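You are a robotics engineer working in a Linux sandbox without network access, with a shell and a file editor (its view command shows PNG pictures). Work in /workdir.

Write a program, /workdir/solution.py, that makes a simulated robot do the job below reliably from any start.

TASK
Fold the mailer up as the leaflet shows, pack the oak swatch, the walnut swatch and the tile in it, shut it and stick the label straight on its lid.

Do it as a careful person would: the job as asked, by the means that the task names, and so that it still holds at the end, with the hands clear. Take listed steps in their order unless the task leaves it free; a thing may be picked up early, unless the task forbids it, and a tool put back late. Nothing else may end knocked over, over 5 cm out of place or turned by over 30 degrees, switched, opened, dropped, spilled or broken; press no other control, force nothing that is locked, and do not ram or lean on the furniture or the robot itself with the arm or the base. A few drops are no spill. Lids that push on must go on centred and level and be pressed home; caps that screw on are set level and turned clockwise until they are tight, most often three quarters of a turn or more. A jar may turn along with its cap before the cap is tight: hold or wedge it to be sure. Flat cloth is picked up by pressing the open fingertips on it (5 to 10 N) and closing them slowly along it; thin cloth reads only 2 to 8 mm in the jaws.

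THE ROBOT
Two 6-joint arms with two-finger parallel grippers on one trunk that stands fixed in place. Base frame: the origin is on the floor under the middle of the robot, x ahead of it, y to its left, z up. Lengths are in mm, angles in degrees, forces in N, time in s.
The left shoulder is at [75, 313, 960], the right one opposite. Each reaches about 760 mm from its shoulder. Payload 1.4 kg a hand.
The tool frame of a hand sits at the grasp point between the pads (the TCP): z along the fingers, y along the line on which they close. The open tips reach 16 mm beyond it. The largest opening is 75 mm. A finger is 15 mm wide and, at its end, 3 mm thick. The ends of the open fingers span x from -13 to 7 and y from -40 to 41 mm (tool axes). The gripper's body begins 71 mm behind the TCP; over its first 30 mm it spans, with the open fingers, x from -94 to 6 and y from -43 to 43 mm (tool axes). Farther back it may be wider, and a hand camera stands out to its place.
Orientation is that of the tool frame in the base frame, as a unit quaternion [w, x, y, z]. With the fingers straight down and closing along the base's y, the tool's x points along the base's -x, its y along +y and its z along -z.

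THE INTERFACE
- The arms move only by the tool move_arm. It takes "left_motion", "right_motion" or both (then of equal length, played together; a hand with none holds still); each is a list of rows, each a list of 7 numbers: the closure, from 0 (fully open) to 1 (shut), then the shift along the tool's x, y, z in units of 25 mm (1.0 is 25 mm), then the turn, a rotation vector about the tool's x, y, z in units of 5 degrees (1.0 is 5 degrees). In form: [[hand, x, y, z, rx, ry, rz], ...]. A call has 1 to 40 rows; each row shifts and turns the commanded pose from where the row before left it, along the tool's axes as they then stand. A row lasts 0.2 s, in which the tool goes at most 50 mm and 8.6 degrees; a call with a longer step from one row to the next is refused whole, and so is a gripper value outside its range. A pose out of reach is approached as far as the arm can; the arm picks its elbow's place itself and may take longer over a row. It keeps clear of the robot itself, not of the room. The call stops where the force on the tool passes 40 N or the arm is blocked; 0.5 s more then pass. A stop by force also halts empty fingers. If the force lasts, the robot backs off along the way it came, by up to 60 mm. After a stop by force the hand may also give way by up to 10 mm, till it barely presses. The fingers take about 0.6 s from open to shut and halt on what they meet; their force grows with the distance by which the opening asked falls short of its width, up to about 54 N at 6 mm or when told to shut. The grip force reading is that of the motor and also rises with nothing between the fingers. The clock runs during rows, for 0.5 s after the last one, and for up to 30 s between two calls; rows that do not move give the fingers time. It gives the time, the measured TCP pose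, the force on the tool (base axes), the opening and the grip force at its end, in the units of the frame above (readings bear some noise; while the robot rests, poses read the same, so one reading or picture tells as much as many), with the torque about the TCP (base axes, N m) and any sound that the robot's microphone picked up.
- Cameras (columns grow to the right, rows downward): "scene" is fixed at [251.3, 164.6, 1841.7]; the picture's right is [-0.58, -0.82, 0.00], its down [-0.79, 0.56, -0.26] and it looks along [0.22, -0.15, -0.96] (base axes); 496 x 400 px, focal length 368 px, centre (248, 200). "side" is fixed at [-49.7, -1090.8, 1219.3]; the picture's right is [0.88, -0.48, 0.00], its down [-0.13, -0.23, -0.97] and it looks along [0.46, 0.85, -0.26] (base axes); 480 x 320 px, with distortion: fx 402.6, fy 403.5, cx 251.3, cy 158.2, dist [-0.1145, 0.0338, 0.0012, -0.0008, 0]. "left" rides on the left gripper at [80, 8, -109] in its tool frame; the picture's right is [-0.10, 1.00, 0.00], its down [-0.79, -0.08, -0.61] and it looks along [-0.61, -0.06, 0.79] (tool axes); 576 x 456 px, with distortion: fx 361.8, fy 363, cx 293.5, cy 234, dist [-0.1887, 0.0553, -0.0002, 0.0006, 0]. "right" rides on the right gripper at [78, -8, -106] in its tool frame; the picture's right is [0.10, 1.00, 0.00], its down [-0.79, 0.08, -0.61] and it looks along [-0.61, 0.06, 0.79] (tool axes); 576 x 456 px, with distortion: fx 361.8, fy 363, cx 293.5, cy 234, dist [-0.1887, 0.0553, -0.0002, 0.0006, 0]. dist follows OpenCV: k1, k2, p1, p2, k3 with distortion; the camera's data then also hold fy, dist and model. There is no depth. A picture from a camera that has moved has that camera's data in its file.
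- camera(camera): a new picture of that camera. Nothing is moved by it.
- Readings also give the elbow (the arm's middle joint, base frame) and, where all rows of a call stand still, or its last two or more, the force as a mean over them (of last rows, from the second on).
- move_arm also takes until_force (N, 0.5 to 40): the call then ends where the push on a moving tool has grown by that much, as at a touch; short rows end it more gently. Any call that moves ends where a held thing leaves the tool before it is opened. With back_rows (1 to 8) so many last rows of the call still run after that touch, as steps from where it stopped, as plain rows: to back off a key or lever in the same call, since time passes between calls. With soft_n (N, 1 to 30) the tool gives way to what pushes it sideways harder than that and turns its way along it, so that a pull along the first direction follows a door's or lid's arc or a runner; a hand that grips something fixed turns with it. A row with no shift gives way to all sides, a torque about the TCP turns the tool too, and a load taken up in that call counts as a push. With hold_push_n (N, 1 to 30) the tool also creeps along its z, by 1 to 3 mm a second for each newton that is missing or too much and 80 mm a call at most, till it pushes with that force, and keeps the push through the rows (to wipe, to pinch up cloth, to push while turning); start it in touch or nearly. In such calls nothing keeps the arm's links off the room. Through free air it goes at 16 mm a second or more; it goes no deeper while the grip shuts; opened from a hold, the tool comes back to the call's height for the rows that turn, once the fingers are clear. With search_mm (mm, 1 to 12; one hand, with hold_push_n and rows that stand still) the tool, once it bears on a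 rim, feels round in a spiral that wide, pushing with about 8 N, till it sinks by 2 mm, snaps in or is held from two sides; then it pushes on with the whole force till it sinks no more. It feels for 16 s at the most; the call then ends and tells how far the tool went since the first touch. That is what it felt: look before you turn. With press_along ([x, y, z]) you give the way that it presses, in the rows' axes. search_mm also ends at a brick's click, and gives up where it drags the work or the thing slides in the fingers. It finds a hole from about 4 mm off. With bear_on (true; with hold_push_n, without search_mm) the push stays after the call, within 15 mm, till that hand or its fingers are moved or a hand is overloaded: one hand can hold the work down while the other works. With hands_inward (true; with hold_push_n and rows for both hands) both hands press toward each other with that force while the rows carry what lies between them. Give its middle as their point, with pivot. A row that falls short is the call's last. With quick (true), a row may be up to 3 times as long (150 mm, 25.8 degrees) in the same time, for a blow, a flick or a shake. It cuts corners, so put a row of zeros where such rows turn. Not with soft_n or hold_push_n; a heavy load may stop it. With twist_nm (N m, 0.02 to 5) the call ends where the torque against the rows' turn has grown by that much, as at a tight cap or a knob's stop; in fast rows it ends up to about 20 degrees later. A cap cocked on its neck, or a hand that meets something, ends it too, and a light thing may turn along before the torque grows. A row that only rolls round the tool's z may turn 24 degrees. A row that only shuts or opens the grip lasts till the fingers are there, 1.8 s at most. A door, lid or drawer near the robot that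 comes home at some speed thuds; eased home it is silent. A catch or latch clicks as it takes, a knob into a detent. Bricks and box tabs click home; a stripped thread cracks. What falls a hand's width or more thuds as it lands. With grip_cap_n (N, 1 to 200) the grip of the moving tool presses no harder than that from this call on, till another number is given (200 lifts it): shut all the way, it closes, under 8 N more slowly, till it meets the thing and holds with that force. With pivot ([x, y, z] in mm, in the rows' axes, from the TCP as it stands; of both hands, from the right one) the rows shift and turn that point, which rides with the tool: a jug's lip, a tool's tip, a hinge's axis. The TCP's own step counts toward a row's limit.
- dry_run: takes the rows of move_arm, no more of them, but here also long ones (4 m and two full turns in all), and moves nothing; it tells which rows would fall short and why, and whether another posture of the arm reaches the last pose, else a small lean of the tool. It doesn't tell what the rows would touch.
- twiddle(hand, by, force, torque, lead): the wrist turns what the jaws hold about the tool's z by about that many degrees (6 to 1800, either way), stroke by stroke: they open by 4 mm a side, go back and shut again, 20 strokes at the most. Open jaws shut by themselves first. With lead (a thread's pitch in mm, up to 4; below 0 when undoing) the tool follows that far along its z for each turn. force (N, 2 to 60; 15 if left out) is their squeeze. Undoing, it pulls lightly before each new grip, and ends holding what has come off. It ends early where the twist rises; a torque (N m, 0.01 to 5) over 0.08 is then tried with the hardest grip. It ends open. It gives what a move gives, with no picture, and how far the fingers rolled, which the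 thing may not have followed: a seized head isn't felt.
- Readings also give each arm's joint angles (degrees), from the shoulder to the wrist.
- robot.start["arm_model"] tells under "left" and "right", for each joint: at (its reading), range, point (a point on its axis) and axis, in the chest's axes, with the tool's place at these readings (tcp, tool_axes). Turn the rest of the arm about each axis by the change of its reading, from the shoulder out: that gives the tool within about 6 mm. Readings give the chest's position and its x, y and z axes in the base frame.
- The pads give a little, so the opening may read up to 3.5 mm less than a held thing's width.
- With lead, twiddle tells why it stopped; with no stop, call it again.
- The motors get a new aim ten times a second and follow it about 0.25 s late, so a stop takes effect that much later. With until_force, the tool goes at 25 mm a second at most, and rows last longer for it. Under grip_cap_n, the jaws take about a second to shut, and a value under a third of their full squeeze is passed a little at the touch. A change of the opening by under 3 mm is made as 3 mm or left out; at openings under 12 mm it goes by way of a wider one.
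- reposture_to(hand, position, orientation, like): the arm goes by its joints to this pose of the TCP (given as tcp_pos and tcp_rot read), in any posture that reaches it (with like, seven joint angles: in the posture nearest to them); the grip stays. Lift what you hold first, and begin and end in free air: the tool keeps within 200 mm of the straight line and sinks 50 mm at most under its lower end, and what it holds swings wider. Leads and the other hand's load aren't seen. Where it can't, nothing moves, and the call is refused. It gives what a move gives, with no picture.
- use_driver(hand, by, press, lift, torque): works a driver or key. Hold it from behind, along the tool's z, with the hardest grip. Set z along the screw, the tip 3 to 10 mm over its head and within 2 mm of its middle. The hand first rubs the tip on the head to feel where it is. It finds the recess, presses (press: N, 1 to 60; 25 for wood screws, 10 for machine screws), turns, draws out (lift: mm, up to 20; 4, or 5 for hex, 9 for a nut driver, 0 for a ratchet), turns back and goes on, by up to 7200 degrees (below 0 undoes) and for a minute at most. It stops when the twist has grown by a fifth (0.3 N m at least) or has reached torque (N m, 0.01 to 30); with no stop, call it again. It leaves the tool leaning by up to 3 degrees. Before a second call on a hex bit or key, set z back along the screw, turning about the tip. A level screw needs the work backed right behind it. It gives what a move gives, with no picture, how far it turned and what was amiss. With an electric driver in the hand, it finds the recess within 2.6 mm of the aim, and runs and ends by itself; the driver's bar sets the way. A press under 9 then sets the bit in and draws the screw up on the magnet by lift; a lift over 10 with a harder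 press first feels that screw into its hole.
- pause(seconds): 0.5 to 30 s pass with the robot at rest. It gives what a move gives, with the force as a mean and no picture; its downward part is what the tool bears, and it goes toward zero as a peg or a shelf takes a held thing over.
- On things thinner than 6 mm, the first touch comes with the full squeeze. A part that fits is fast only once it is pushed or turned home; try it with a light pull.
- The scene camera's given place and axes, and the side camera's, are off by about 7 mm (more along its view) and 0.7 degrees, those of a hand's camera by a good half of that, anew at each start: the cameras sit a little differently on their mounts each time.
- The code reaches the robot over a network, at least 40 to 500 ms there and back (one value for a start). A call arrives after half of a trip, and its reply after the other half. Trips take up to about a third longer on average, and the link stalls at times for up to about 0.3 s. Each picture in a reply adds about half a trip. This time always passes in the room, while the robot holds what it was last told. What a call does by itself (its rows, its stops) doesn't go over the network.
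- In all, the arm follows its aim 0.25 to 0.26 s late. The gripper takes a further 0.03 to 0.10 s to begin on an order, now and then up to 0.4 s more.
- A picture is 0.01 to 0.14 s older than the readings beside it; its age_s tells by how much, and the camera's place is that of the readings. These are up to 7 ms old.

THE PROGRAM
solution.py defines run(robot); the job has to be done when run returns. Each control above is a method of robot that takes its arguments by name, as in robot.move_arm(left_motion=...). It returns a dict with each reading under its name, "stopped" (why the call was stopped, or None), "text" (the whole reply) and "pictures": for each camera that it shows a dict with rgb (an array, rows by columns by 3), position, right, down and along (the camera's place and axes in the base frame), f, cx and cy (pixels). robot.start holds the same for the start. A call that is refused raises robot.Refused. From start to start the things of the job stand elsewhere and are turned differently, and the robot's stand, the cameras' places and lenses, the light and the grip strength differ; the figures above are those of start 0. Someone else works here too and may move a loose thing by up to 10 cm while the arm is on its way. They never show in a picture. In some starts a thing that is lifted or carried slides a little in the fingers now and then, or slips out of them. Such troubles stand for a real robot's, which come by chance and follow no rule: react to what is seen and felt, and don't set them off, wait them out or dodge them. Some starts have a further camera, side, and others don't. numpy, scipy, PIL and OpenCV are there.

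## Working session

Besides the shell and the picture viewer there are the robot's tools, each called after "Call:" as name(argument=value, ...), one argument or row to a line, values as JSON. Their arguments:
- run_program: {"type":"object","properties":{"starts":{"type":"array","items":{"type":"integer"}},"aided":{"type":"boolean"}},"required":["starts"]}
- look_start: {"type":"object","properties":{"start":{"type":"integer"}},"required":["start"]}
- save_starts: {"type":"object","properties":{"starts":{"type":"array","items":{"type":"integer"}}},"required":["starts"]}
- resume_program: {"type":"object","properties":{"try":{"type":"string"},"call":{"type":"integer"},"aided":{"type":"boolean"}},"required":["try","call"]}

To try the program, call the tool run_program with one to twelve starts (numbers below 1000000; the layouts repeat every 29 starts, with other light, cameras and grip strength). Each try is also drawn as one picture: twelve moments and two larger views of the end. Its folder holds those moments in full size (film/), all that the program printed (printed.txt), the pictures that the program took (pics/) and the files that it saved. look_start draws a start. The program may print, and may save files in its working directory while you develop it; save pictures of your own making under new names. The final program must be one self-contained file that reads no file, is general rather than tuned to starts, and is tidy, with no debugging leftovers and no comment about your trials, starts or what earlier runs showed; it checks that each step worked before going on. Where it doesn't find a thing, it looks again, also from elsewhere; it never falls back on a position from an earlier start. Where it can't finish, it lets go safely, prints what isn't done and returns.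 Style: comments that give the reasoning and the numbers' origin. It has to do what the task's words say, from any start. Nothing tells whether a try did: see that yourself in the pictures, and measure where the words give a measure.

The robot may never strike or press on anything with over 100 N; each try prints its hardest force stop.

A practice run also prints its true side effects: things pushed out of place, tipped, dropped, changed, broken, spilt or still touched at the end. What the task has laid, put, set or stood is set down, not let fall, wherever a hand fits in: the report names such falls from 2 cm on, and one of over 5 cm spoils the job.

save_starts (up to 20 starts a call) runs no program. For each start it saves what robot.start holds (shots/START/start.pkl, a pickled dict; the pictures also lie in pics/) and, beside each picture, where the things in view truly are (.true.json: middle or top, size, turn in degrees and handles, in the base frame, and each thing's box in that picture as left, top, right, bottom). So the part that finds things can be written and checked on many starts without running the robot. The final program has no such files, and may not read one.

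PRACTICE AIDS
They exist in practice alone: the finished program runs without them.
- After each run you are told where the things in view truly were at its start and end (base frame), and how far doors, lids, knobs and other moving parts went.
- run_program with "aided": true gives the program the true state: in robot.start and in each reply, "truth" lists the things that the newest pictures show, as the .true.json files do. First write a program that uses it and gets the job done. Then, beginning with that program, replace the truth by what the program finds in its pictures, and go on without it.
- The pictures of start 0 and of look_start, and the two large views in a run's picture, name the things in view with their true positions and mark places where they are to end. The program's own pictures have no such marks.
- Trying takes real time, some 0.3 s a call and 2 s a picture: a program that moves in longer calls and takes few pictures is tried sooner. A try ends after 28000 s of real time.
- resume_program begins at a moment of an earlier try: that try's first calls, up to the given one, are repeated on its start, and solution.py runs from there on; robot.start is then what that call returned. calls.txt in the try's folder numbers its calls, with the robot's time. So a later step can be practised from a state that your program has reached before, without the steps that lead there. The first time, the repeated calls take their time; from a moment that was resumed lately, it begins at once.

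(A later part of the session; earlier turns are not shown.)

```bash
cd /workdir && ls && wc -l src/*.py && cat mk.sh && cat lg3.sh lg4.sh
```

```text
avg.py
cache
cal.py
cal2.py
crop.py
e1.py
e10.py
e11.py
e12.py
e13.py
e14.py
e15.py
e16.py
e17.py
e18.py
e19.py
e2.py
e20.py
e21.py
e22.py
e23.py
e24.py
e25.py
e26.py
e27.py
e28.py
e29.py
e3.py
e30.py
e31.py
e32.py
e33.py
e34.py
e35.py
e36.py
e4.py
e5.py
e6.py
e7.py
e8.py
e9.py
ed.py
kin.py
last.sh
lg.sh
lg2.sh
lg3.sh
lg4.sh
lib0.py
mk.sh
mk2.sh
mock.py
mock2.py
mock_extra.py
mont.py
off.py
p1.py
p2.py
pics
runs
shots
solution.py
src
start0
t.py
t2.py
t3.py
t4.py
t5.py
v
    72 src/a_geom.py
   281 src/b_arm.py
   178 src/c_model.py
   251 src/d_vision.py
   195 src/e_shape.py
   167 src/f_find.py
   112 src/g_a_hands.py
   145 src/g_look.py
   193 src/h_move.py
   203 src/i_fold.py
    43 src/j_pack.py
   126 src/k_shut.py
   111 src/l_label.py
   107 src/m_job.py
    83 src/n_job.py
   110 src/x_dev.py
  2377 total
#!/bin/bash
cd /workdir; cat src/[a-w]_*.py src/x_dev.py "$@" > solution.py; python3 -c "import ast;ast.parse(open('solution.py').read())"
#!/bin/bash
# lg3.sh run from to : log lines between calls
python3 - "$@" <<'PY'
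import re,sys,glob
d=glob.glob('/workdir/runs/'+sys.argv[1]+'*')[0]; a,b=int(sys.argv[2]),int(sys.argv[3]); n=0; last={}; lm=None
for l in open(d+'/log.txt'):
    l=re.sub(r'-0([] ])',r'0\1',re.sub(r'\.( |\])',r'\1',re.sub(r' +',' ',re.sub(r'\[ +','[',l.rstrip()))))
    m=re.search(r'#(\d+)',l); n=int(m.group(1)) if m else n
    if '|' in l:
        h,m=l.rsplit('|',1); A=dict(re.findall(r' (\w+)[=~](-?\d+)',h)); h=re.sub(r' \w+[=~]-?\d+','',h)
        ch=['%s=%s'%(k,A.get(k,'0')) for k in dict.fromkeys(list(A)+list(last)) if abs(int(A.get(k,0))-int(last.get(k,0)))>=2]
        for c in ch: k,v=c.split('='); last[k]=v
        l=h.strip()+' '+' '.join(ch)+(' |'+m if m!=lm else ''); lm=m
    if a<=n<=b and 'saved' not in l: print(l[:170])
PY
#!/bin/bash
# compact step log of the last run (or of run $1)
n=${1:-$(ls /workdir/runs | tail -1 | cut -c1-3)}
for d in /workdir/runs/${n}_*; do echo "== $(basename $d)"; python3 - "$d" <<'PY'
import re,sys
last={};out=[]
for l in open(sys.argv[1]+'/log.txt'):
    l=re.sub(r'-0([] ])',r'0\1',re.sub(r'\.( |\])',r'\1',re.sub(r' +',' ',re.sub(r'\[ +','[',l.rstrip()))))
    if l.startswith('>>'):
        t=re.sub(r'\b(the|fold|in|up|into place|swatch|aside) ?','',l[3:]); out.append(re.sub(r'\[.*','',t).strip())
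    elif l.startswith('look') and out:
        h,m=l.rsplit('|',1); A=dict(re.findall(r' (\w+)[=~](-?\d+)',h))
        ch=['%s=%s'%(k,A.get(k,'0')) for k in dict.fromkeys(list(A)+list(last)) if abs(int(A.get(k,0))-int(last.get(k,0)))>=3]
        for c in ch: k,v=c.split('='); last[k]=v
        o=[round(float(x)) for x in re.findall(r'-?[\d.]+',m.split('off')[1])]
        out[-1]+=' '+' '.join(ch)+(' off%s'%o if max(map(abs,o))>3 else '')+(' @'+' '.join(m.split()[:2]+m.split()[3:4]) if 'carry' in out[-1] or 'slide' in out[-1] else '')
    elif l.startswith('!!') and out:
        if 'heard:' in l or 'trouble' in l and 'stopped in' in l: continue
        l=re.sub(r'stopped stopped in row \d+ |\(the readings.*|; the commanded.*|the force on the tool passed its limit at|the ','',l[3:]); out[-1]+=' <'+l[:70]+'>'
    elif l.startswith('=='): out.append(l[:120])
print('; '.join(out))
PY
grep -A60 Traceback $d/printed.txt | tail -3; done; date +%H:%M
```

```bash
cd /workdir && cat src/c_model.py src/i_fold.py
```

```text
# ---------------------------------------------------------------- the mailer
# Its own axes, from the middle of its floor: u to the right as seen from the front wall, v toward
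# the lid, w up. The die-cut outline was traced from close pictures of the flat blank.

CARD = 2.6                      # thickness
HALF_LENGTH, HALF_WIDTH, WALL = 93.3, 56.5, 63.2       # between the creases
EAR_HINGE, WING_HINGE, LID_HINGE, TUCK_HINGE = 90.0, 82.0, 119.7, 229.3
SIDE_EDGE, FRONT_EDGE, TUCK_EDGE = 225.0, -119.0, 286.0


def both_halves(right_half):
    return right_half + [(-u, v) for u, v in reversed(right_half)]


def panels():
    """name: (parent, a point of its crease, the flat direction away from that crease, outline)"""
    found = {
        "floor": (None, (0, 0), (0, 1), both_halves([(93.3, -56.5), (93.3, 56.5)])),
        "front": ("floor", (0, -56.5), (0, -1),
                  both_halves([(0.1, -109), (5, -110.3), (8.7, -114), (10, -119), (90, -119), (90, -56.5)])),
        "back": ("floor", (0, 56.5), (0, 1), both_halves([(90, 56.5), (90, 119.7)])),
        "lid": ("back", (0, LID_HINGE), (0, 1), both_halves([(82, LID_HINGE), (82, TUCK_HINGE)])),
        "tuck": ("lid", (0, TUCK_HINGE), (0, 1),
                 both_halves([(77, TUCK_HINGE), (77, 265), (74, 275), (66, 283), (55, 286)])),
    }
    ear = [(90, 59.5), (142, 59.5), (142, 102), (118, 116), (90, 117.5)]
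    for side, s in (("right", 1), ("left", -1)):
        for name, parent, crease, outline in (
                ("front ear", "front", 90, [(u, -v) for u, v in ear]),
                ("back ear", "back", 90, ear),
                ("outer", "floor", 93.3, [(93.3, -57), (156.4, -57), (156.4, 57), (93.3, 57)]),
                ("top", side + " outer", 156.4, [(156.4, -55), (163.1, -55), (163.1, 55), (156.4, 55)]),
                ("inner", side + " top", 163.1,
                 [(163.1, -53.5), (225, -50.5), (225, -39), (227, -39), (227, -19), (225, -19), (225, 19),
                  (227, 19), (227, 39), (225, 39), (225, 50.5), (163.1, 53.5)]),
                ("wing", "lid", 82, [(82, 122), (98, 128), (112, 138), (124, 152), (136, 170), (137, 204),
                                     (82, 223)])):
            found[side + " " + name] = (parent, (s * crease, 0), (s, 0), [(s * u, v) for u, v in outline])
    return found


PANELS = panels()
NAMES = list(PANELS)
CREASES = NAMES[1:]


def panel_map():
    """Which panel each square millimetre of the flat blank belongs to (-1: none)."""
    grid = np.full((440, 480), -1, np.int16)
    for i, name in enumerate(NAMES):
        corners = np.round((np.array(PANELS[name][3]) + (240, 130)) * 16).astype(np.int32)
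        cv2.fillPoly(grid, [corners], i, shift=4)
    return grid


def outline_points(spacing=5):
    """Points along each panel's rim: their panel, flat place and outward direction."""
    owner, places, normals = [], [], []
    for i, name in enumerate(NAMES):
        corners = np.array(PANELS[name][3], float)
        sense = np.sign(cv2.contourArea(corners.astype(np.float32), oriented=True))
        for a, b in zip(corners, np.roll(corners, -1, 0)):
            count = int(round(norm(b - a) / spacing))
            for k in range(count):
                along = unit(b - a)
                owner.append(i)
                places.append([*(a + (b - a) * (k + .5) / count), 0])
                normals.append([sense * along[1], -sense * along[0], 0])
    return np.array(owner), np.array(places), np.array(normals)


PANEL_MAP = panel_map()
RIM_OWNER, RIM_PLACE, RIM_NORMAL = outline_points()
OUTER_RIM = PANEL_MAP[tuple((RIM_PLACE + 6 * RIM_NORMAL + (240.5, 130.5, 0)).astype(int).T[1::-1])] < 0


class Mailer:
    """Where the mailer lies and how far each crease is folded (0 flat, 90 as in the finished box)."""

    def __init__(self, origin, yaw, angles=None):
        self.origin, self.yaw = np.array(origin, float), float(yaw)     # origin lies on the table top
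        self.angles = dict.fromkeys(CREASES, 0.0) | dict(angles or {})
        self.axes = turn(Z * yaw)

    def folded(self, angles):
        return Mailer(self.origin, self.yaw, self.angles | angles)

    def shifted(self, dx, dy, dyaw):
        return Mailer(self.origin + (dx, dy, 0), self.yaw + dyaw, self.angles)

    def toward(self, other, t):
        return Mailer(self.origin + (other.origin - self.origin) * t, self.yaw + (other.yaw - self.yaw) * t,
                      self.angles)

    def nearest(self, place):
        """That place, with its yaw counted the short way round from here."""
        return Mailer(place.origin, self.yaw + wrap(place.yaw - self.yaw), self.angles)

    def point(self, u, v, w=0.0):
        return self.origin + self.axes @ (u, v, w)

    def own(self, p):
        return (p - self.origin) @ self.axes

    def pose(self, place, heading, tilt=0, lean=0, opening=0.0, push=(0, 0, 0)):
        """A pose in the mailer's axes; heading 0 points from the front wall to the lid, 90 to the left."""
        return Pose(self.point(*place), tool(self.yaw + 90 + heading, tilt, lean), opening, self.axes @ push)

    def frames(self):
        """For each panel, the turn and shift that take its flat middle plane to the room."""
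        frames = {"floor": (self.axes, self.origin + Z * CARD / 2)}
        for name in CREASES:
            parent, crease, away, _ = PANELS[name]
            fold, crease = turn(vec(away[1], -away[0], 0) * self.angles[name]), vec(*crease, 0)
            R, t = frames[parent]
            frames[name] = R @ fold, t + R @ (crease - fold @ crease)
        return np.array([frames[n][0] for n in NAMES]), np.array([frames[n][1] for n in NAMES])

    def on(self, name, u, v, w=0.0):
        """Where a point of the flat blank has got to with its panel; w is toward the inside face."""
        R, t = self.frames()
        i = NAMES.index(name)
        return R[i] @ (u, v, w) + t[i]

    def hit(self, eye, rays):
        """The first panel that each ray meets (-1: none) and how far along the ray."""
        first, nearest = np.full(len(rays), -1), np.full(len(rays), np.inf)
        for i, (R, t) in enumerate(zip(*self.frames())):
            start, way = (eye - t) @ R, rays @ R
            far = -start[2] / np.where(np.abs(way[:, 2]) < 1e-9, 1e-9, way[:, 2])
            cell = np.clip(start[:2] + far[:, None] * way[:, :2] + (240.5, 130.5), 0, (479, 439)).astype(int)
            met = (PANEL_MAP[cell[:, 1], cell[:, 0]] == i) & (far > 0) & (far < nearest)
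            first[met], nearest[met] = i, far[met]
        return first, nearest


class Crease:
    """Places and hand poses about one crease. Angles count from the panel's flat position.

    facing (1 or -1) says whether the hand faces along the crease's u or v, or against it."""

    def __init__(self, mailer, name, facing=1):
        parent, point, away, _ = PANELS[name]
        R, t = (each[NAMES.index(parent)] for each in mailer.frames())
        self.origin, self.out, self.up = R @ (*point, 0) + t, R @ (*away, 0), R[:, 2]
        self.along = R @ (abs(away[1]), abs(away[0]), 0)
        self.ahead, self.axis = facing * self.along, np.cross(self.out, self.up)

    def radial(self, angle):
        return cos(angle) * self.out + sin(angle) * self.up

    def flat(self, along, out, up=0.0):
        return self.origin + along * self.along + out * self.out + up * self.up

    def polar(self, along, radius, angle, inward=0.0):
        return self.flat(along, 0) + radius * self.radial(angle) + inward * self.radial(angle + 90)

    def own(self, p):
        """Along the crease, distance from it and angle about it."""
        along, out, up = (p - self.origin) @ np.array([self.along, self.out, self.up]).T
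        return vec(along, np.hypot(out, up), bearing((out, up)))

    def pose(self, p, angle, tilt, opening=0.0, finger=0, push=(0, 0, 0)):
        """Fingers parallel to the panel at that angle, pointing at the crease and tilted ahead.

        At p is the leading corner of the inner fingertip (finger 1), of the outer one (-1) or between them."""
        z = cos(tilt) * -self.radial(angle) + sin(tilt) * self.ahead
        x = cos(tilt) * -self.ahead - sin(tilt) * self.radial(angle)
        to_finger = finger * opening / 2 * self.radial(angle + 90)
        return Pose(p - to_finger - TIP_HALF * np.sign(tilt) * x, np.array([x, np.cross(z, x), z]).T, opening,
                    push, np.cross(to_finger, push))


def flap_depth(name):
    """From a panel's crease to its far edge, without the inner walls' tabs."""
    _, point, away, outline = PANELS[name]
    return float(((np.array(outline) - point) @ away).max()) - 2 * ("inner" in name)

# ---------------------------------------------------------------- folding


class Folder(Mover):
    """The leaflet's steps 2 to 5."""

    def fold_front(self, to=154):
        """With the blank sideways: the left hand holds the floor, and the right one pushes the wall over."""
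        mailer, arm = self.mailer, self.right
        crease, R = Crease(mailer, "front"), tool(mailer.yaw, 8, 40)

        def finger(angle, effort=0.0, radius=46):
            return bearing_on(crease.polar(20, radius, angle, -CARD / 2), R, crease.radial(angle + 90), 0,
                              effort * crease_moment("front", angle) / radius)

        self.press({self.left: bearing_on(mailer.point(0, 28, CARD), tool(mailer.yaw, 20, -35), -Z)})
        before, under = (bearing_on(crease.flat(20, out, -CARD / 2), R, -Z) for out in (76, 52))
        self.approach(arm, before.but(Z), Z * 25, within=1.5)
        self.move(arm, under.but(Z), step=6, rest=1)
        # The soft arm lags by centimetres. Let it catch up in stages, or its fingertips slide down the wall.
        for first, last in ((20, 55), (65, 95), (105, 125), (133, to - 6)):
            self.move(arm, *[finger(angle, 1) for angle in np.linspace(first, last, 4)], step=8, rest=1)
            self.body.settle(arm, within=4, rounds=2)
        self.move(arm, finger(to, 1), rest=1)
        self.body.settle(arm, only=[crease.radial(to + 90)], within=.8)
        self.dwell()
        arm.trim = np.zeros(6)
        self.move(arm, *[finger(angle) for angle in np.linspace(to - 10, 60, 6)], finger(60).but(Z * 55), step=12)
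        self.lift_off(self.left)
        self.expect({"front": KEPT * to})

    def fold_back(self, to=148):
        """The left hand grips lid and tuck flap as one and drives the back wall over, the lid leaning back."""
        mailer, arm = self.mailer, self.left
        crease = Crease(mailer, "back")
        edge, grip = TUCK_EDGE - HALF_WIDTH, TUCK_HINGE - LID_HINGE - 14

        def lower_finger(point, slope, opening=70):
            return crease.pose(point, slope, 20, opening, -1)

        def holding(back, lid, opening=0.0, effort=1.0):
            """back is the wall's angle, lid the lid's over the table."""
            hinge = crease.polar(0, WALL, back)
            pose = crease.pose(hinge + grip * crease.radial(lid), lid, 20, opening)
            moment = effort * crease_moment("lid", lid - back)
            push = (effort * crease_moment("back", back) - moment) / WALL * crease.radial(back + 90)
            return pose.but(push=push, moment=np.cross(hinge - pose.p, push) + moment * crease.axis)

        self.press({self.right: mailer.pose((0, -50, CARD + 2.4), -90, 20, 0, 44)})
        # Along the table the fingertip passes clear under the tuck crease, in whose groove it would catch.
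        self.approach(arm, lower_finger(crease.flat(0, edge + 12, 2), 55), Z * 25)
        self.move(arm, lower_finger(crease.flat(0, WALL + grip - 3, 1), 55), step=8, rest=1)
        self.body.settle(arm, within=2, rounds=2)
        spot = crease.polar(0, WALL, 18) + grip * crease.radial(32)
        self.move(arm, lower_finger(spot, 35), lower_finger(spot, 35, 0), step=8, rest=2)
        self.move(arm, *[holding(back, min(back + 10, 60)) for back in np.linspace(30, to, 13)], step=10, rest=1)
        self.body.settle(arm, only=[crease.radial(to + 90)])
        self.dwell()
        arm.trim = np.zeros(6)
        self.move(arm, *[holding(back, 60 - (to - back) / 3, 0, (back - 90) / (to - 90))
                         for back in np.linspace(to - 5, 90, 6)], step=10, rest=1)
        free = arm.goal.but(opening=40)
        self.move(arm, free, free.back(90), step=20)
        self.lift_off(self.right, height=80)
        self.expect({"back": 83, "lid": -45, "tuck": 5})

    def wall_grip(self, arm, mailer, opening=0.0):
        """Jaws on the upright front wall, at the arm's own end of it and leaning away from the other end."""
        return mailer.pose((-50 * arm.side, -HALF_WIDTH, 40), -90 * arm.side, 33, 0, opening)

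    def grip_wall(self, arm):
        pose = self.wall_grip(arm, self.mailer, 40)
        self.approach(arm, pose.but(self.mailer.axes @ (0, -6, 0)), Z * 45, within=2)
        self.move(arm, pose, pose.but(opening=0), rest=2, step=6)

    def let_go(self, arm, opening=30, way=Z * 50):
        """Ease all push where the hand stands, open and withdraw."""
        here = Pose(arm.at().p, arm.goal.R, arm.goal.opening)
        arm.trim = np.zeros(6)
        self.move(arm, here, here.but(opening=opening), rest=1, step=8)
        self.move(arm, here.but(way, opening), step=15)

    def carry(self, goal):
        """The left hand takes the mailer by its front wall to the goal, a little above the table."""
        arm, start = self.left, self.mailer
        self.grip_wall(arm)
        way = [self.wall_grip(arm, start.toward(goal, t)).but(Z * 22) for t in np.linspace(0, 1, 8)]
        self.move(arm, *way, step=12)
        self.room.mailer = start.toward(goal, 1)
        self.set_down(self.wall_grip(arm, self.mailer), 0)
        self.let_go(arm)

    def fold_ears(self, side, ears):
        """The other hand holds the blank down by the flat side wall at its own end."""
        arm = getattr(self, side)
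        holder = self.body.other(arm)
        self.press({holder: bearing_on(self.mailer.point(190 * arm.side, 0, CARD), tool(self.mailer.yaw + 90, 10), -Z)}, 12)
        for ear in ears:
            self.fold_ear(arm, ear.split()[1])
            self.expect({ear: 88})
        self.lift_off(holder)

    def fold_ear(self, arm, wall, to=148):
        """Pinch the ear from above and turn the hand about its crease. The grip keeps the wall upright, too."""
        mailer, s = self.mailer, -arm.side
        t, flip, tilt = (-1, 0, 5) if wall == "front" else (1, 180, 33)

        def holding(angle, opening=0.0, effort=0.0):
            along = vec(s * cos(angle), -t * sin(angle), 0)
            pose = mailer.pose(vec(s * EAR_HINGE, t * HALF_WIDTH, 44) + 35 * along, bearing(along) - 90 + flip, tilt,
                               0, opening)
            return pose.but(moment=-s * t * Z * effort * crease_moment("left back ear", angle))

        # Where the wrist can't roll back as far as the ear stands, the jaws meet it askew.
        name = "%s %s ear" % (arm.name, wall)
        first = next((angle for angle in np.arange(mailer.angles[name], to, 5)
                      if arm.solve(holding(angle), spare=6) is not None), to)
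        start = holding(first, 34 + .4 * (first - mailer.angles[name]))
        start = start.but((mailer.on(name, s * 125, t * 108) - start.p) * (1, 1, 0))
        self.approach(arm, start, -start.R[:, 2] * 45, within=2)
        self.move(arm, start.but(opening=0), holding(first), step=6, rest=2)
        self.move(arm, *[holding(angle, 0, 1) for angle in np.linspace(first + 10, to, 12)], step=8, rest=1)
        self.body.settle(arm, within=1.5, rounds=2)
        self.dwell()
        self.move(arm, *[holding(angle) for angle in np.linspace(to - 10, 90, 5)], step=8, rest=1)
        self.let_go(arm, 24, -arm.goal.R[:, 2] * 45)

    def roll_side(self, side):
        """Raise the outer wall and roll the inner wall over the ears, in one stroke of the inner finger."""
        mailer, arm = self.mailer, getattr(self, side)
        s, holder = -arm.side, self.body.other(arm)
        crease = Crease(mailer, side + " outer")

        def shape(outer, roll):
            return mailer.folded({side + " outer": outer, side + " top": roll / 2, side + " inner": roll / 2})

        def raising(outer):
            """Until the inner wall is steeper than the finger's back, its edge rides on that."""
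            roll = .4 * outer
            edge = shape(outer, roll).on(side + " inner", s * SIDE_EDGE, -7, -CARD / 2)
            slope = max(outer + roll, 55)
            tip = edge - 19 * crease.radial(slope) - 3 * crease.radial(slope + 90)
            tip[2] = max(tip[2], mailer.origin[2] + 4)
            return crease.pose(tip, 43, 25, np.interp(outer, (45, 80), (0, 66)), 1)

        def pushing(outer):
            """A wall that has been rolled and has sprung back is raised by the outer finger."""
            return crease.pose(crease.polar(-7, 44, outer, -CARD / 2), 45, 25, FULL_OPENING, -1)

        def rolling(roll, squeeze=0.0):
            """From 90 degrees on, the outer finger keeps the outer wall from springing back."""
            tip = shape(90, roll).on(side + " inner", s * 206, -7, -CARD / 2)
            slope = np.interp(roll, (40, 90, 140), (45, 60, 88))
            width = ((crease.origin - tip) @ crease.out + CARD / 2) / sin(slope)
            opening = np.interp(roll, (65, 95), (66, width))
            pose = crease.pose(tip, slope, 25, opening, 1)
            return pose.but(opening=opening - squeeze, push=-Z * 2 * sin(roll))

        # The other hand holds the far back ear down on the floor, which keeps the back wall upright.
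        def ear_grip(back, opening=0.0):
            pose = mailer.pose((-s * EAR_HINGE, 22, 42), 0, 25, 0, opening)
            return pose.swung(mailer.point(0, HALF_WIDTH), (back - 90) * mailer.axes[:, 0])

        grip = ear_grip(max(mailer.angles["back"], 92 * (mailer.angles[holder.name + " outer"] < 45)))
        self.approach(holder, ear_grip(mailer.angles["back"], 34), Z * 40, within=2)
        self.move(holder, ear_grip(mailer.angles["back"]), rest=4, grip_cap_n=20)
        self.move(holder, grip.but(push=-Z * 8), step=4, rest=1)
        begun = mailer.angles[side + " top"] + mailer.angles[side + " inner"]
        if begun < 45:
            # Tipping the box by 6 degrees lifts the inner wall's edge for the fingers to get under it.
            self.move(holder, grip.swung(mailer.point(-s * HALF_LENGTH, 0), -s * 6 * mailer.axes[:, 1]).but(push=-Z * 3),
                      step=6, rest=1)
            self.approach(arm, raising(10).but(crease.out * 28), Z * 30, within=2)
            self.move(arm, raising(10), step=8)
            self.move(holder, grip.but(push=-Z * 10), step=6, rest=1)
            self.stroke(arm, *[raising(outer) for outer in range(20, 91, 10)], step=10, rest=1)
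        else:
            first = min(mailer.angles[side + " outer"], 80) - 15
            self.approach(arm, pushing(first).but(crease.out * 10), crease.radial(50) * 45, within=2)
            self.stroke(arm, *[pushing(outer) for outer in np.linspace(first, 88, 5)], step=8, rest=1)
        for last in (65, 95, 125, 155, 180):
            if last > begun:
                self.stroke(arm, *[rolling(max(last - short, begun - 10)) for short in (20, 10, 0)], step=8, rest=1)
                self.body.settle(arm, within=2, rounds=1)
        self.stroke(arm, rolling(180, 9), rest=3)
        self.dwell()
        # Under a light grip the pads slip down the double wall, and drag the inner wall's tabs to the floor.
        for cap, force in ((10, 8), (10, 20), (7, 20)):
            self.body.move(arm, arm.goal.but(opening=0, push=-Z * force), rest=4, grip_cap_n=cap)
        self.let_go(arm, 30, Z * 70)
        self.move(arm, arm.goal.but(opening=0), grip_cap_n=200)
        self.expect({name: 90 for name in CREASES if name in ("front", "back") or side in name and "wing" not in name})
        self.latch(arm)
        self.let_go(holder)
        self.move(holder, holder.goal, grip_cap_n=200)

    def latch(self, arm):
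        """Press on the wall's top until its tabs have clicked into the floor."""
        mailer = self.mailer
        self.press({arm: bearing_on(mailer.point(-88 * arm.side, 0, 67), tool(mailer.yaw + 90, 5), -Z)}, 10)
        self.move(arm, arm.goal.but(push=-Z * 17), rest=3)
        self.lift_off(arm)
```

```bash
cd /workdir && cat src/a_geom.py src/b_arm.py src/g_a_hands.py
```

```text
from collections import Counter, namedtuple
from copy import copy
from itertools import product

import numpy as np
import cv2
from scipy.optimize import least_squares
from scipy.stats import siegelslopes

# ---------------------------------------------------------------- geometry
# Lengths in mm, angles in degrees, forces in N.

X, Y, Z = np.eye(3)


class Trouble(Exception):
    """A step that could not be done."""


def vec(*numbers):
    return np.array(numbers, float)


def norm(v):
    return float(np.linalg.norm(v))


def unit(v):
    return np.asarray(v, float) / norm(v)


def sin(angle):
    return np.sin(np.radians(angle))


def cos(angle):
    return np.cos(np.radians(angle))


def bearing(v):
    return float(np.degrees(np.arctan2(v[1], v[0])))


def wrap(angle, period=360):
    return (angle + period / 2) % period - period / 2


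def turn(rotvec):
    """Rotation matrix of a rotation vector."""
    return cv2.Rodrigues(np.radians(np.asarray(rotvec, float)))[0]


def rotvec(R):
    """Rotation vector of a matrix (by way of the quaternion, which stays exact for small turns)."""
    v = vec(R[2, 1] - R[1, 2], R[0, 2] - R[2, 0], R[1, 0] - R[0, 1])
    angle = np.arctan2(norm(v), np.trace(R) - 1)
    if angle > 3:
        return np.degrees(cv2.Rodrigues(R)[0].ravel())
    return np.degrees(angle) * v / max(norm(v), 1e-12)


def from_quaternion(q):
    half = np.degrees(np.arctan2(norm(q[1:]), q[0]))
    return turn(2 * half * np.array(q[1:]) / max(norm(q[1:]), 1e-12))


def tool(heading, tilt=0, lean=0):
    """Tool axes, fingers down, with the camera behind and the jaws closing across the heading.

    tilt swings the tips toward the heading, lean swings them to its left (along the jaws)."""
    return turn(Z * heading) @ turn(X * lean) @ turn(-Y * tilt) @ np.diag([-1.0, 1.0, -1.0])


# ---------------------------------------------------------------- the arms

# Link lengths and joint ranges as robot.start["arm_model"] gives them.
UPPER_ARM, FOREARM, WRIST, HAND, CRANK = 264.0, (245.0, 60.0), 74.0, 166.3, 44.0
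JOINT_RANGE = np.array([[-148, 173], [-88, 118], [15, 175], [-88, 88], [2, 178], [-118, 118]], float)
JOINT_STIFFNESS = np.radians([80, 80, 80, 12, 12, 12])    # N m a degree, from push against sag
LOAD_FLEX = 1.3                 # a link's give under a push, against that fitted for its own weight
TIP = vec(0, 0, 16)             # the middle between the fingertips, from the TCP
TIP_HALF = 7.0                  # half a fingertip's width
FULL_OPENING = 75.0

# What the readings are off by, found anew in every run: joint zeros (6), give of the links under
# their weight (6), turn (3) and shift (3) of the shoulder, turn (3) and shift (3) of the camera.
ERROR_USUAL = np.r_[np.zeros(6), 0, .05, .05, .5, .7, 0, 0, -1, 0, 0, 0, 4, np.zeros(6)]
ERROR_SPREAD = np.r_[1, 1, 1, 3, 3, 3, .01, .1, .1, .4, .5, .01, .7, .7, .7, 12, 8, 8, .4, .4, .4, 5, 5, 7]


class Pose:
    """A place for the fingertips, with the jaws' opening and the push and moment they are to exert there."""

    def __init__(self, p, R, opening=0.0, push=(0, 0, 0), moment=(0, 0, 0)):
        self.p, self.R, self.opening = np.array(p, float), R, opening
        self.push, self.moment = np.array(push, float), np.array(moment, float)

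    def but(self, shift=(0, 0, 0), opening=None, push=(0, 0, 0), moment=(0, 0, 0)):
        return Pose(self.p + shift, self.R, self.opening if opening is None else opening, push, moment)

    def back(self, distance, opening=None):
        return self.but(-distance * self.R[:, 2], opening)

    def swung(self, centre, turned):
        """This pose turned about a point by a rotation vector."""
        R = turn(turned)
        return Pose(centre + R @ (self.p - centre), R @ self.R, self.opening)

    def toward(self, other, t):
        p, opening, push, moment = (getattr(self, name) * (1 - t) + getattr(other, name) * t
                                    for name in ("p", "opening", "push", "moment"))
        return Pose(p, self.R @ turn(t * rotvec(self.R.T @ other.R)), opening, push, moment)


class Arm:
    """One arm's kinematics, as read by its motors and as they truly are."""

    def __init__(self, name):
        self.name = name
        self.side = 1 if name == "left" else -1
        self.shoulder = vec(60, 300 * self.side, 960)
        self.error = ERROR_USUAL.copy()
        self.q = None           # joint readings
        self.aim = None         # TCP pose last commanded
        self.goal = None        # the Pose that this was meant to give
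        self.trim = np.zeros(6)  # added to the joints' aim against friction and load
        self.opening = FULL_OPENING

    def home(self):
        """Out of the other arm's and the scene camera's way."""
        return Pose((290, self.side * 360, 930), tool(-self.side * 20, 10))

    def outward(self, p):
        """The heading from the shoulder to p, and how far that is."""
        return bearing(p - self.shoulder), norm((p - self.shoulder)[:2])

    def chain(self, q):
        """TCP, tool axes and each joint's point and axis."""
        s = -self.side
        R, p = np.eye(3), self.shoulder
        links = (vec(20, 0, 0), Z * UPPER_ARM, vec(FOREARM[0], 0, FOREARM[1]), X * WRIST, X * 0,
                 vec(HAND, 0, -CRANK))
        points, axes = [], []
        for axis, angle, link in zip((s * Z, Y, Y, Y, -s * Z, s * X), q - vec(0, 0, 90, 0, 90, 0), links):
            points.append(p)
            axes.append(R @ axis)
            R = R @ turn(axis * angle)
            p = p + R @ link
        return p, R @ np.array([-Z, Y, X]).T, np.array(points), np.array(axes)

    def joints(self, p, R):
        """Joint angles that put the TCP there, elbow up; None if it is too far."""
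        z = R[:, 2]
        centre = p - HAND * z - CRANK * R[:, 0] - self.shoulder
        swing = bearing(centre)
        out, across = vec(cos(swing), sin(swing), 0), vec(-sin(swing), cos(swing), 0)
        link = z - across * (z @ across)
        if norm(link) < 1e-3:
            return None
        link = unit(link)
        wrist = centre - WRIST * link
        reach, fore = vec(wrist @ out - 20, wrist[2]), norm(FOREARM)
        d = norm(reach)
        if not 60 < d < UPPER_ARM + fore - 0.01:
            return None
        at_shoulder = np.degrees(np.arccos((UPPER_ARM ** 2 + d * d - fore ** 2) / (2 * UPPER_ARM * d)))
        at_elbow = np.degrees(np.arccos((UPPER_ARM ** 2 + fore ** 2 - d * d) / (2 * UPPER_ARM * fore)))
        lift = 90 - bearing(reach) - at_shoulder
        elbow = 180 + bearing(FOREARM) - at_elbow
        pitch = wrap(bearing((link @ out, -link[2])) - lift - elbow + 90)
        yaw = bearing((z @ link, z @ across))
        rest = np.cross(across, link)
        roll = bearing((rest @ R[:, 0], np.cross(rest, R[:, 0]) @ z))
        s = -self.side
        return vec(s * swing, lift, elbow, pitch, 90 - s * yaw, s * roll)

    def weight_torques(self, q):
        """N m on each joint from about a kilogram each at the elbow, the wrist and the hand."""
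        p, R, points, axes = self.chain(q)
        masses = ((points[2], 12, 2), (points[3], 10, 3), (p - R @ vec(CRANK, 0, 90), 9, 6))
        torques = np.zeros(6)
        for place, weight, count in masses:
            torques[:count] += (np.cross(place - points, -Z * weight) * axes).sum(1)[:count] / 1000
        return torques

    def truly(self, q, error=None, torques=None):
        """Where the TCP and the tool axes truly are at these readings."""
        e = self.error if error is None else error
        torques = self.weight_torques(q) if torques is None else torques
        p, R = self.chain(q + e[:6] + e[6:12] * torques)[:2]
        tilt, middle = turn(e[12:15]), vec(400, 0, 800)
        return middle + tilt @ (p - middle) + e[15:18], tilt @ R

    def solve(self, pose, spare=1.0):
        """The readings at which the fingertips truly are at the pose; None if out of reach."""
        e = self.error
        tilt, middle = turn(e[12:15]), vec(400, 0, 800)
        q = self.joints(middle + tilt.T @ (pose.p - pose.R @ TIP - e[15:18] - middle), tilt.T @ pose.R)
        if q is None:
            return None
        q = q - e[:6] - e[6:12] * self.weight_torques(q)
        return q if self.leeway(q) >= spare else None

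    @staticmethod
    def leeway(q):
        return float(min((q - JOINT_RANGE[:, 0]).min(), (JOINT_RANGE[:, 1] - q).min()))

    def load_torques(self, q, pose):
        """N m with which the joints exert the pose's push and moment."""
        p, R, points, axes = self.chain(q)
        return (np.cross(axes, p + R @ TIP - points) @ pose.push + axes @ pose.moment) / 1000

    def flex(self, q, pose):
        """Degrees by which the links give under that load, unseen by the motors."""
        return LOAD_FLEX * self.error[6:12] * self.load_torques(q, pose)

    def yielding(self, q, pose):
        """How far the soft joints must be aimed beyond q to exert that load."""
        return self.load_torques(q, pose) / JOINT_STIFFNESS + self.flex(q, pose)

    def at(self):
        """The fingertips' true pose now."""
        p, R = self.truly(self.q - (self.flex(self.q, self.goal) if self.goal else 0))
        return Pose(p + R @ TIP, R, self.opening)


class Body:
    """Both arms: turns poses of the fingertips into rows and keeps track of the readings."""

    def __init__(self, robot):
        self.robot, self.heard = robot, ""
        self.left, self.right = self.arms = Arm("left"), Arm("right")
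        self.read(robot.start)
        for arm in self.arms:
            self.anchor(arm)

    def other(self, arm):
        return self.right if arm is self.left else self.left

    def read(self, reply):
        self.reply = reply
        self.heard += str(reply.get("heard") or "")
        for arm in self.arms:
            arm.read_pose = np.array(reply[arm.name + "_tcp_pos"]), from_quaternion(reply[arm.name + "_tcp_rot"])
            arm.q = np.delete(reply[arm.name + "_joint angles"], 2)
            arm.opening = reply[arm.name + "_opening"]

    @staticmethod
    def anchor(arm):
        """Rows count from the last commanded pose; after a stop that is where the hand stands."""
        opening, arm.goal = arm.goal.opening if arm.goal else arm.opening, None
        arm.aim, arm.goal, arm.trim = arm.read_pose, arm.at().but(opening=opening), np.zeros(6)

    def play(self, tracks, rest=0, **options):
        """Send each arm through its list of (joint aims, opening). True if nothing stopped it."""
        count = max(len(track) for track in tracks.values()) + rest
        for first in range(0, count, 40):
            motions = {}
            for arm, track in tracks.items():
                rows = motions[arm.name + "_motion"] = []
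                for i in range(first, min(first + 40, count)):
                    q, opening = track[min(i, len(track) - 1)]
                    (p0, R0), (p1, R1) = arm.aim, arm.chain(q)[:2]
                    closure = float(np.clip(1 - opening / FULL_OPENING, 0, 1))
                    rows.append([closure, *(R0.T @ (p1 - p0) / 25).tolist(), *(rotvec(R0.T @ R1) / 5).tolist()])
                    arm.aim = p1, R1
            self.read(self.robot.move_arm(**motions, **options))
            short = [arm for arm in tracks
                     if any(arm.name in key and "out of reach" in key for key in self.reply)]
            if self.reply["stopped"] or short:
                for arm in self.arms if self.reply["stopped"] else short:
                    self.anchor(arm)
                return False
        return True

    def track(self, arm, poses, step):
        """Joint aims along straight lines through the poses, at most step mm a row."""
        track, here = [], arm.goal
        q = arm.joints(*arm.aim)
        for goal in poses:
            count = int(np.ceil(max(1, norm(goal.p - here.p) / step, norm(rotvec(here.R.T @ goal.R)) / 7,
                                    norm(goal.push - here.push) / 5)))
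            for i in range(1, count + 1):
                pose = here.toward(goal, i / count)
                aim = arm.solve(pose, spare=0)
                if aim is None:
                    raise Trouble("the %s hand can't reach %s" % (arm.name, np.round(pose.p)))
                aim = aim + arm.yielding(aim, pose) + arm.trim
                track += [(a, pose.opening) for a in self.between(arm, q, aim)]
                q = aim
            here = goal
        arm.goal = here
        return track

    @staticmethod
    def between(arm, q0, q1, step=45, angle=8):
        """Joint aims from q0 to q1, close enough for the limits of a row (50 mm, 8.6 degrees)."""
        count = 1
        while True:
            aims = [q0 + (q1 - q0) * i / count for i in range(count + 1)]
            poses = [arm.chain(q)[:2] for q in aims]
            worst = max(max(norm(b[0] - a[0]) / step, norm(rotvec(a[1].T @ b[1])) / angle)
                        for a, b in zip(poses, poses[1:]))
            if worst <= 1:
                return aims[1:]
            count = max(count + 1, int(np.ceil(count * worst)))

    def move(self, arm, *poses, step=25, rest=0, **options):
        """Straight lines through the poses."""
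        return self.play({arm: self.track(arm, poses, step)}, rest, **options)

    def move_both(self, goals, step=25, rest=0):
        """Straight lines for each arm, in step with each other."""
        tracks = {arm: self.track(arm, poses, step) for arm, poses in goals.items()}
        count = max(map(len, tracks.values()))
        return self.play({arm: [track[i * len(track) // count] for i in range(count)]
                          for arm, track in tracks.items()}, rest)

    def swing(self, arm, *poses, rest=0):
        """Through free air by the joints, which can't run into a joint's limit on the way."""
        q, track = arm.joints(*arm.aim), []
        for pose in poses:
            aim = arm.solve(pose, spare=0)
            if aim is None:
                raise Trouble("the %s hand can't reach %s" % (arm.name, np.round(pose.p)))
            track += [(a, pose.opening) for a in self.between(arm, q, aim)]
            q = aim
        arm.goal, arm.trim = poses[-1], np.zeros(6)
        return self.play({arm: track}, rest)

    def pause(self, seconds):
        self.read(self.robot.pause(seconds=seconds))

    def settle(self, *arms, within=1.2, rounds=4, only=np.eye(3), most=25):
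        """Aim beyond the goal by what friction and load keep the tips short of it; returns what is left.

        Tips that bear on something are only corrected along the given directions."""
        def miss(arm):
            return np.transpose(only) @ (only @ (arm.goal.p - arm.at().p))

        for _ in range(rounds):
            short = {arm: miss(arm) for arm in arms if norm(miss(arm)) > within}
            for arm, way in short.items():
                here = arm.at()
                wanted = arm.solve(Pose(here.p + way * min(1, most / norm(way)), arm.goal.R), spare=-3)
                now = arm.solve(here, spare=-3)
                if wanted is not None and now is not None:
                    trim = arm.trim + wanted - now
                    # At some 4 mm a newton, 35 mm keep the push on whatever blocks the tips under 10 N.
                    arm.trim = trim * min(1, 35 / max(norm(arm.chain(now + trim)[0] - arm.chain(now)[0]), 1))
            if not short or not self.move_both({arm: [arm.goal] for arm in short}, rest=1):
                break
        return max(norm(miss(arm)) for arm in arms)

# ---------------------------------------------------------------- what the hands do

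PRESS = 18          # N on the card: enough for friction to hold it, and well short of the 40 N stop
FRICTION = .55      # of card on the table
KEPT = .595         # the share of a bend that a crease keeps ...
CREEP = 7           # ... once it has been held for so many seconds
STARTED = 11        # degrees at which a fingertip gets under a flap


def crease_moment(name, angle):
    """N mm that hold a crease at that angle: all of the first 12 degrees is spring, and 40 % of the rest."""
    length = np.ptp(np.array(PANELS[name][3]) @ np.abs(PANELS[name][2][::-1]))
    return np.sign(angle) * length * .02 * min(abs(angle), 7 + .4 * abs(angle))


def reaching(arm, p, least=0):
    """The tilt that a hand facing away from its shoulder needs to get down at p."""
    return float(np.clip((arm.outward(p)[1] - 420) / 4.4, least, 38))


class Hands:
    """The strokes that the job is made of."""

    def __init__(self, robot):
        self.robot = robot
        self.body = Body(robot)
        self.left, self.right = self.body.arms
        self.room = Room(self.body)
        self.packed, self.labelled = set(), False

    @property
    def mailer(self):
        return self.room.mailer

    def expect(self, angles):
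        self.room.mailer = self.mailer.folded(angles)

    def move(self, arm, *poses, **options):
        if not self.body.move(arm, *poses, **options):
            raise Trouble("the %s hand was stopped: %s" % (arm.name, self.body.reply["stopped"]))

    def stroke(self, arm, *poses, **options):
        """Move, and carry on after the stop that comes when card slides out from between the open fingers."""
        holder = self.body.other(arm)
        held = holder.goal
        for _ in range(3):
            if self.body.move(arm, *poses, **options):
                return
            if "left the tool" not in (self.body.reply["stopped"] or ""):
                break
            self.body.move(holder, held)
            poses = poses[np.argmin([norm(pose.p - arm.at().p) for pose in poses]):]
        raise Trouble("the %s hand was stopped: %s" % (arm.name, self.body.reply["stopped"]))

    def dwell(self):
        self.body.pause(CREEP)

    def travel(self, arm, pose):
        self.room.travel(arm, pose)

    def go_home(self, *arms):
        for arm in arms:
            if norm(arm.at().p - arm.home().p) > 30:
                self.travel(arm, arm.home())

    def approach(self, arm, pose, way=Z * 35, within=1.2):
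        """Travel to a place that far off the pose, then go straight in and settle."""
        self.travel(arm, pose.but(way))
        self.move(arm, pose, step=15, rest=1)
        self.body.settle(arm, within=within)

    def press(self, poses, force=PRESS):
        """Set fingertips down and press. The push is aimed for only once they are down."""
        for arm, pose in poses.items():
            self.travel(arm, pose.but(Z * 35))
        self.body.move_both({arm: [pose.but(Z * 6)] for arm, pose in poses.items()}, step=15, rest=1)
        self.body.settle(*poses, within=2.5, rounds=2)
        self.body.move_both({arm: [pose.but(push=-Z * 3), pose.but(push=-Z * force)]
                             for arm, pose in poses.items()}, step=4, rest=1)

    def lift_off(self, *arms, height=40):
        """Ease the push, then rise from where the fingertips are."""
        here = {arm: Pose(arm.at().p, arm.goal.R, arm.goal.opening) for arm in arms}
        for arm in arms:
            arm.trim = np.zeros(6)
        self.body.move_both({arm: [pose, pose.but(Z * 12), pose.but(Z * height)] for arm, pose in here.items()},
                            step=15)

    def start_flap(self, name):
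        """Raise a flat flap's edge far enough to get a fingertip under it.

        One fingertip stands on the card behind the crease and the other pad squeezes the flap's edge.
        Rocking about the first bends the crease by 34 degrees, of which 13 stay."""
        arm, crease = self.left, Crease(self.mailer, name)
        pivot = crease.flat(-22, flap_depth(name) + 4.5 - FULL_OPENING, CARD / 2)
        # The less the hand tilts, the more of the pad's end is down beside the card's edge.
        tilt = next((tilt for tilt in (2, 6, 10, 15)
                     if self.room.margin(arm, [crease.pose(pivot + Z * 40, 88, tilt, 75, 1)]) > 12), 20)

        def span(angle, width, opening, force, share=1.0):
            pose = crease.pose(pivot, angle, tilt, width, 1, -Z * force)
            return pose.but(opening=opening, push=pose.push, moment=share * pose.moment)

        self.approach(arm, span(88, 75, 75, 0).but(Z * 6))
        self.move(arm, span(88, 75, 75, 3, .5), span(88, 75, 75, 20, .7), step=4, rest=1)
        free = span(128, 68, 75, 0)
        self.body.move(arm, span(88, 73, 50, 20, .7), span(88, 71, 50, 21, .7), span(88, 70, 50, 22, .7),
                       span(105, 69, 50, 22), span(128, 68, 50, 22), span(128.5, 68, 50, 20), span(128, 68, 75, 18),
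                       free, grip_cap_n=14)
        self.move(arm, free.but(Z * 30), grip_cap_n=200)
        self.expect({name: 14})
```

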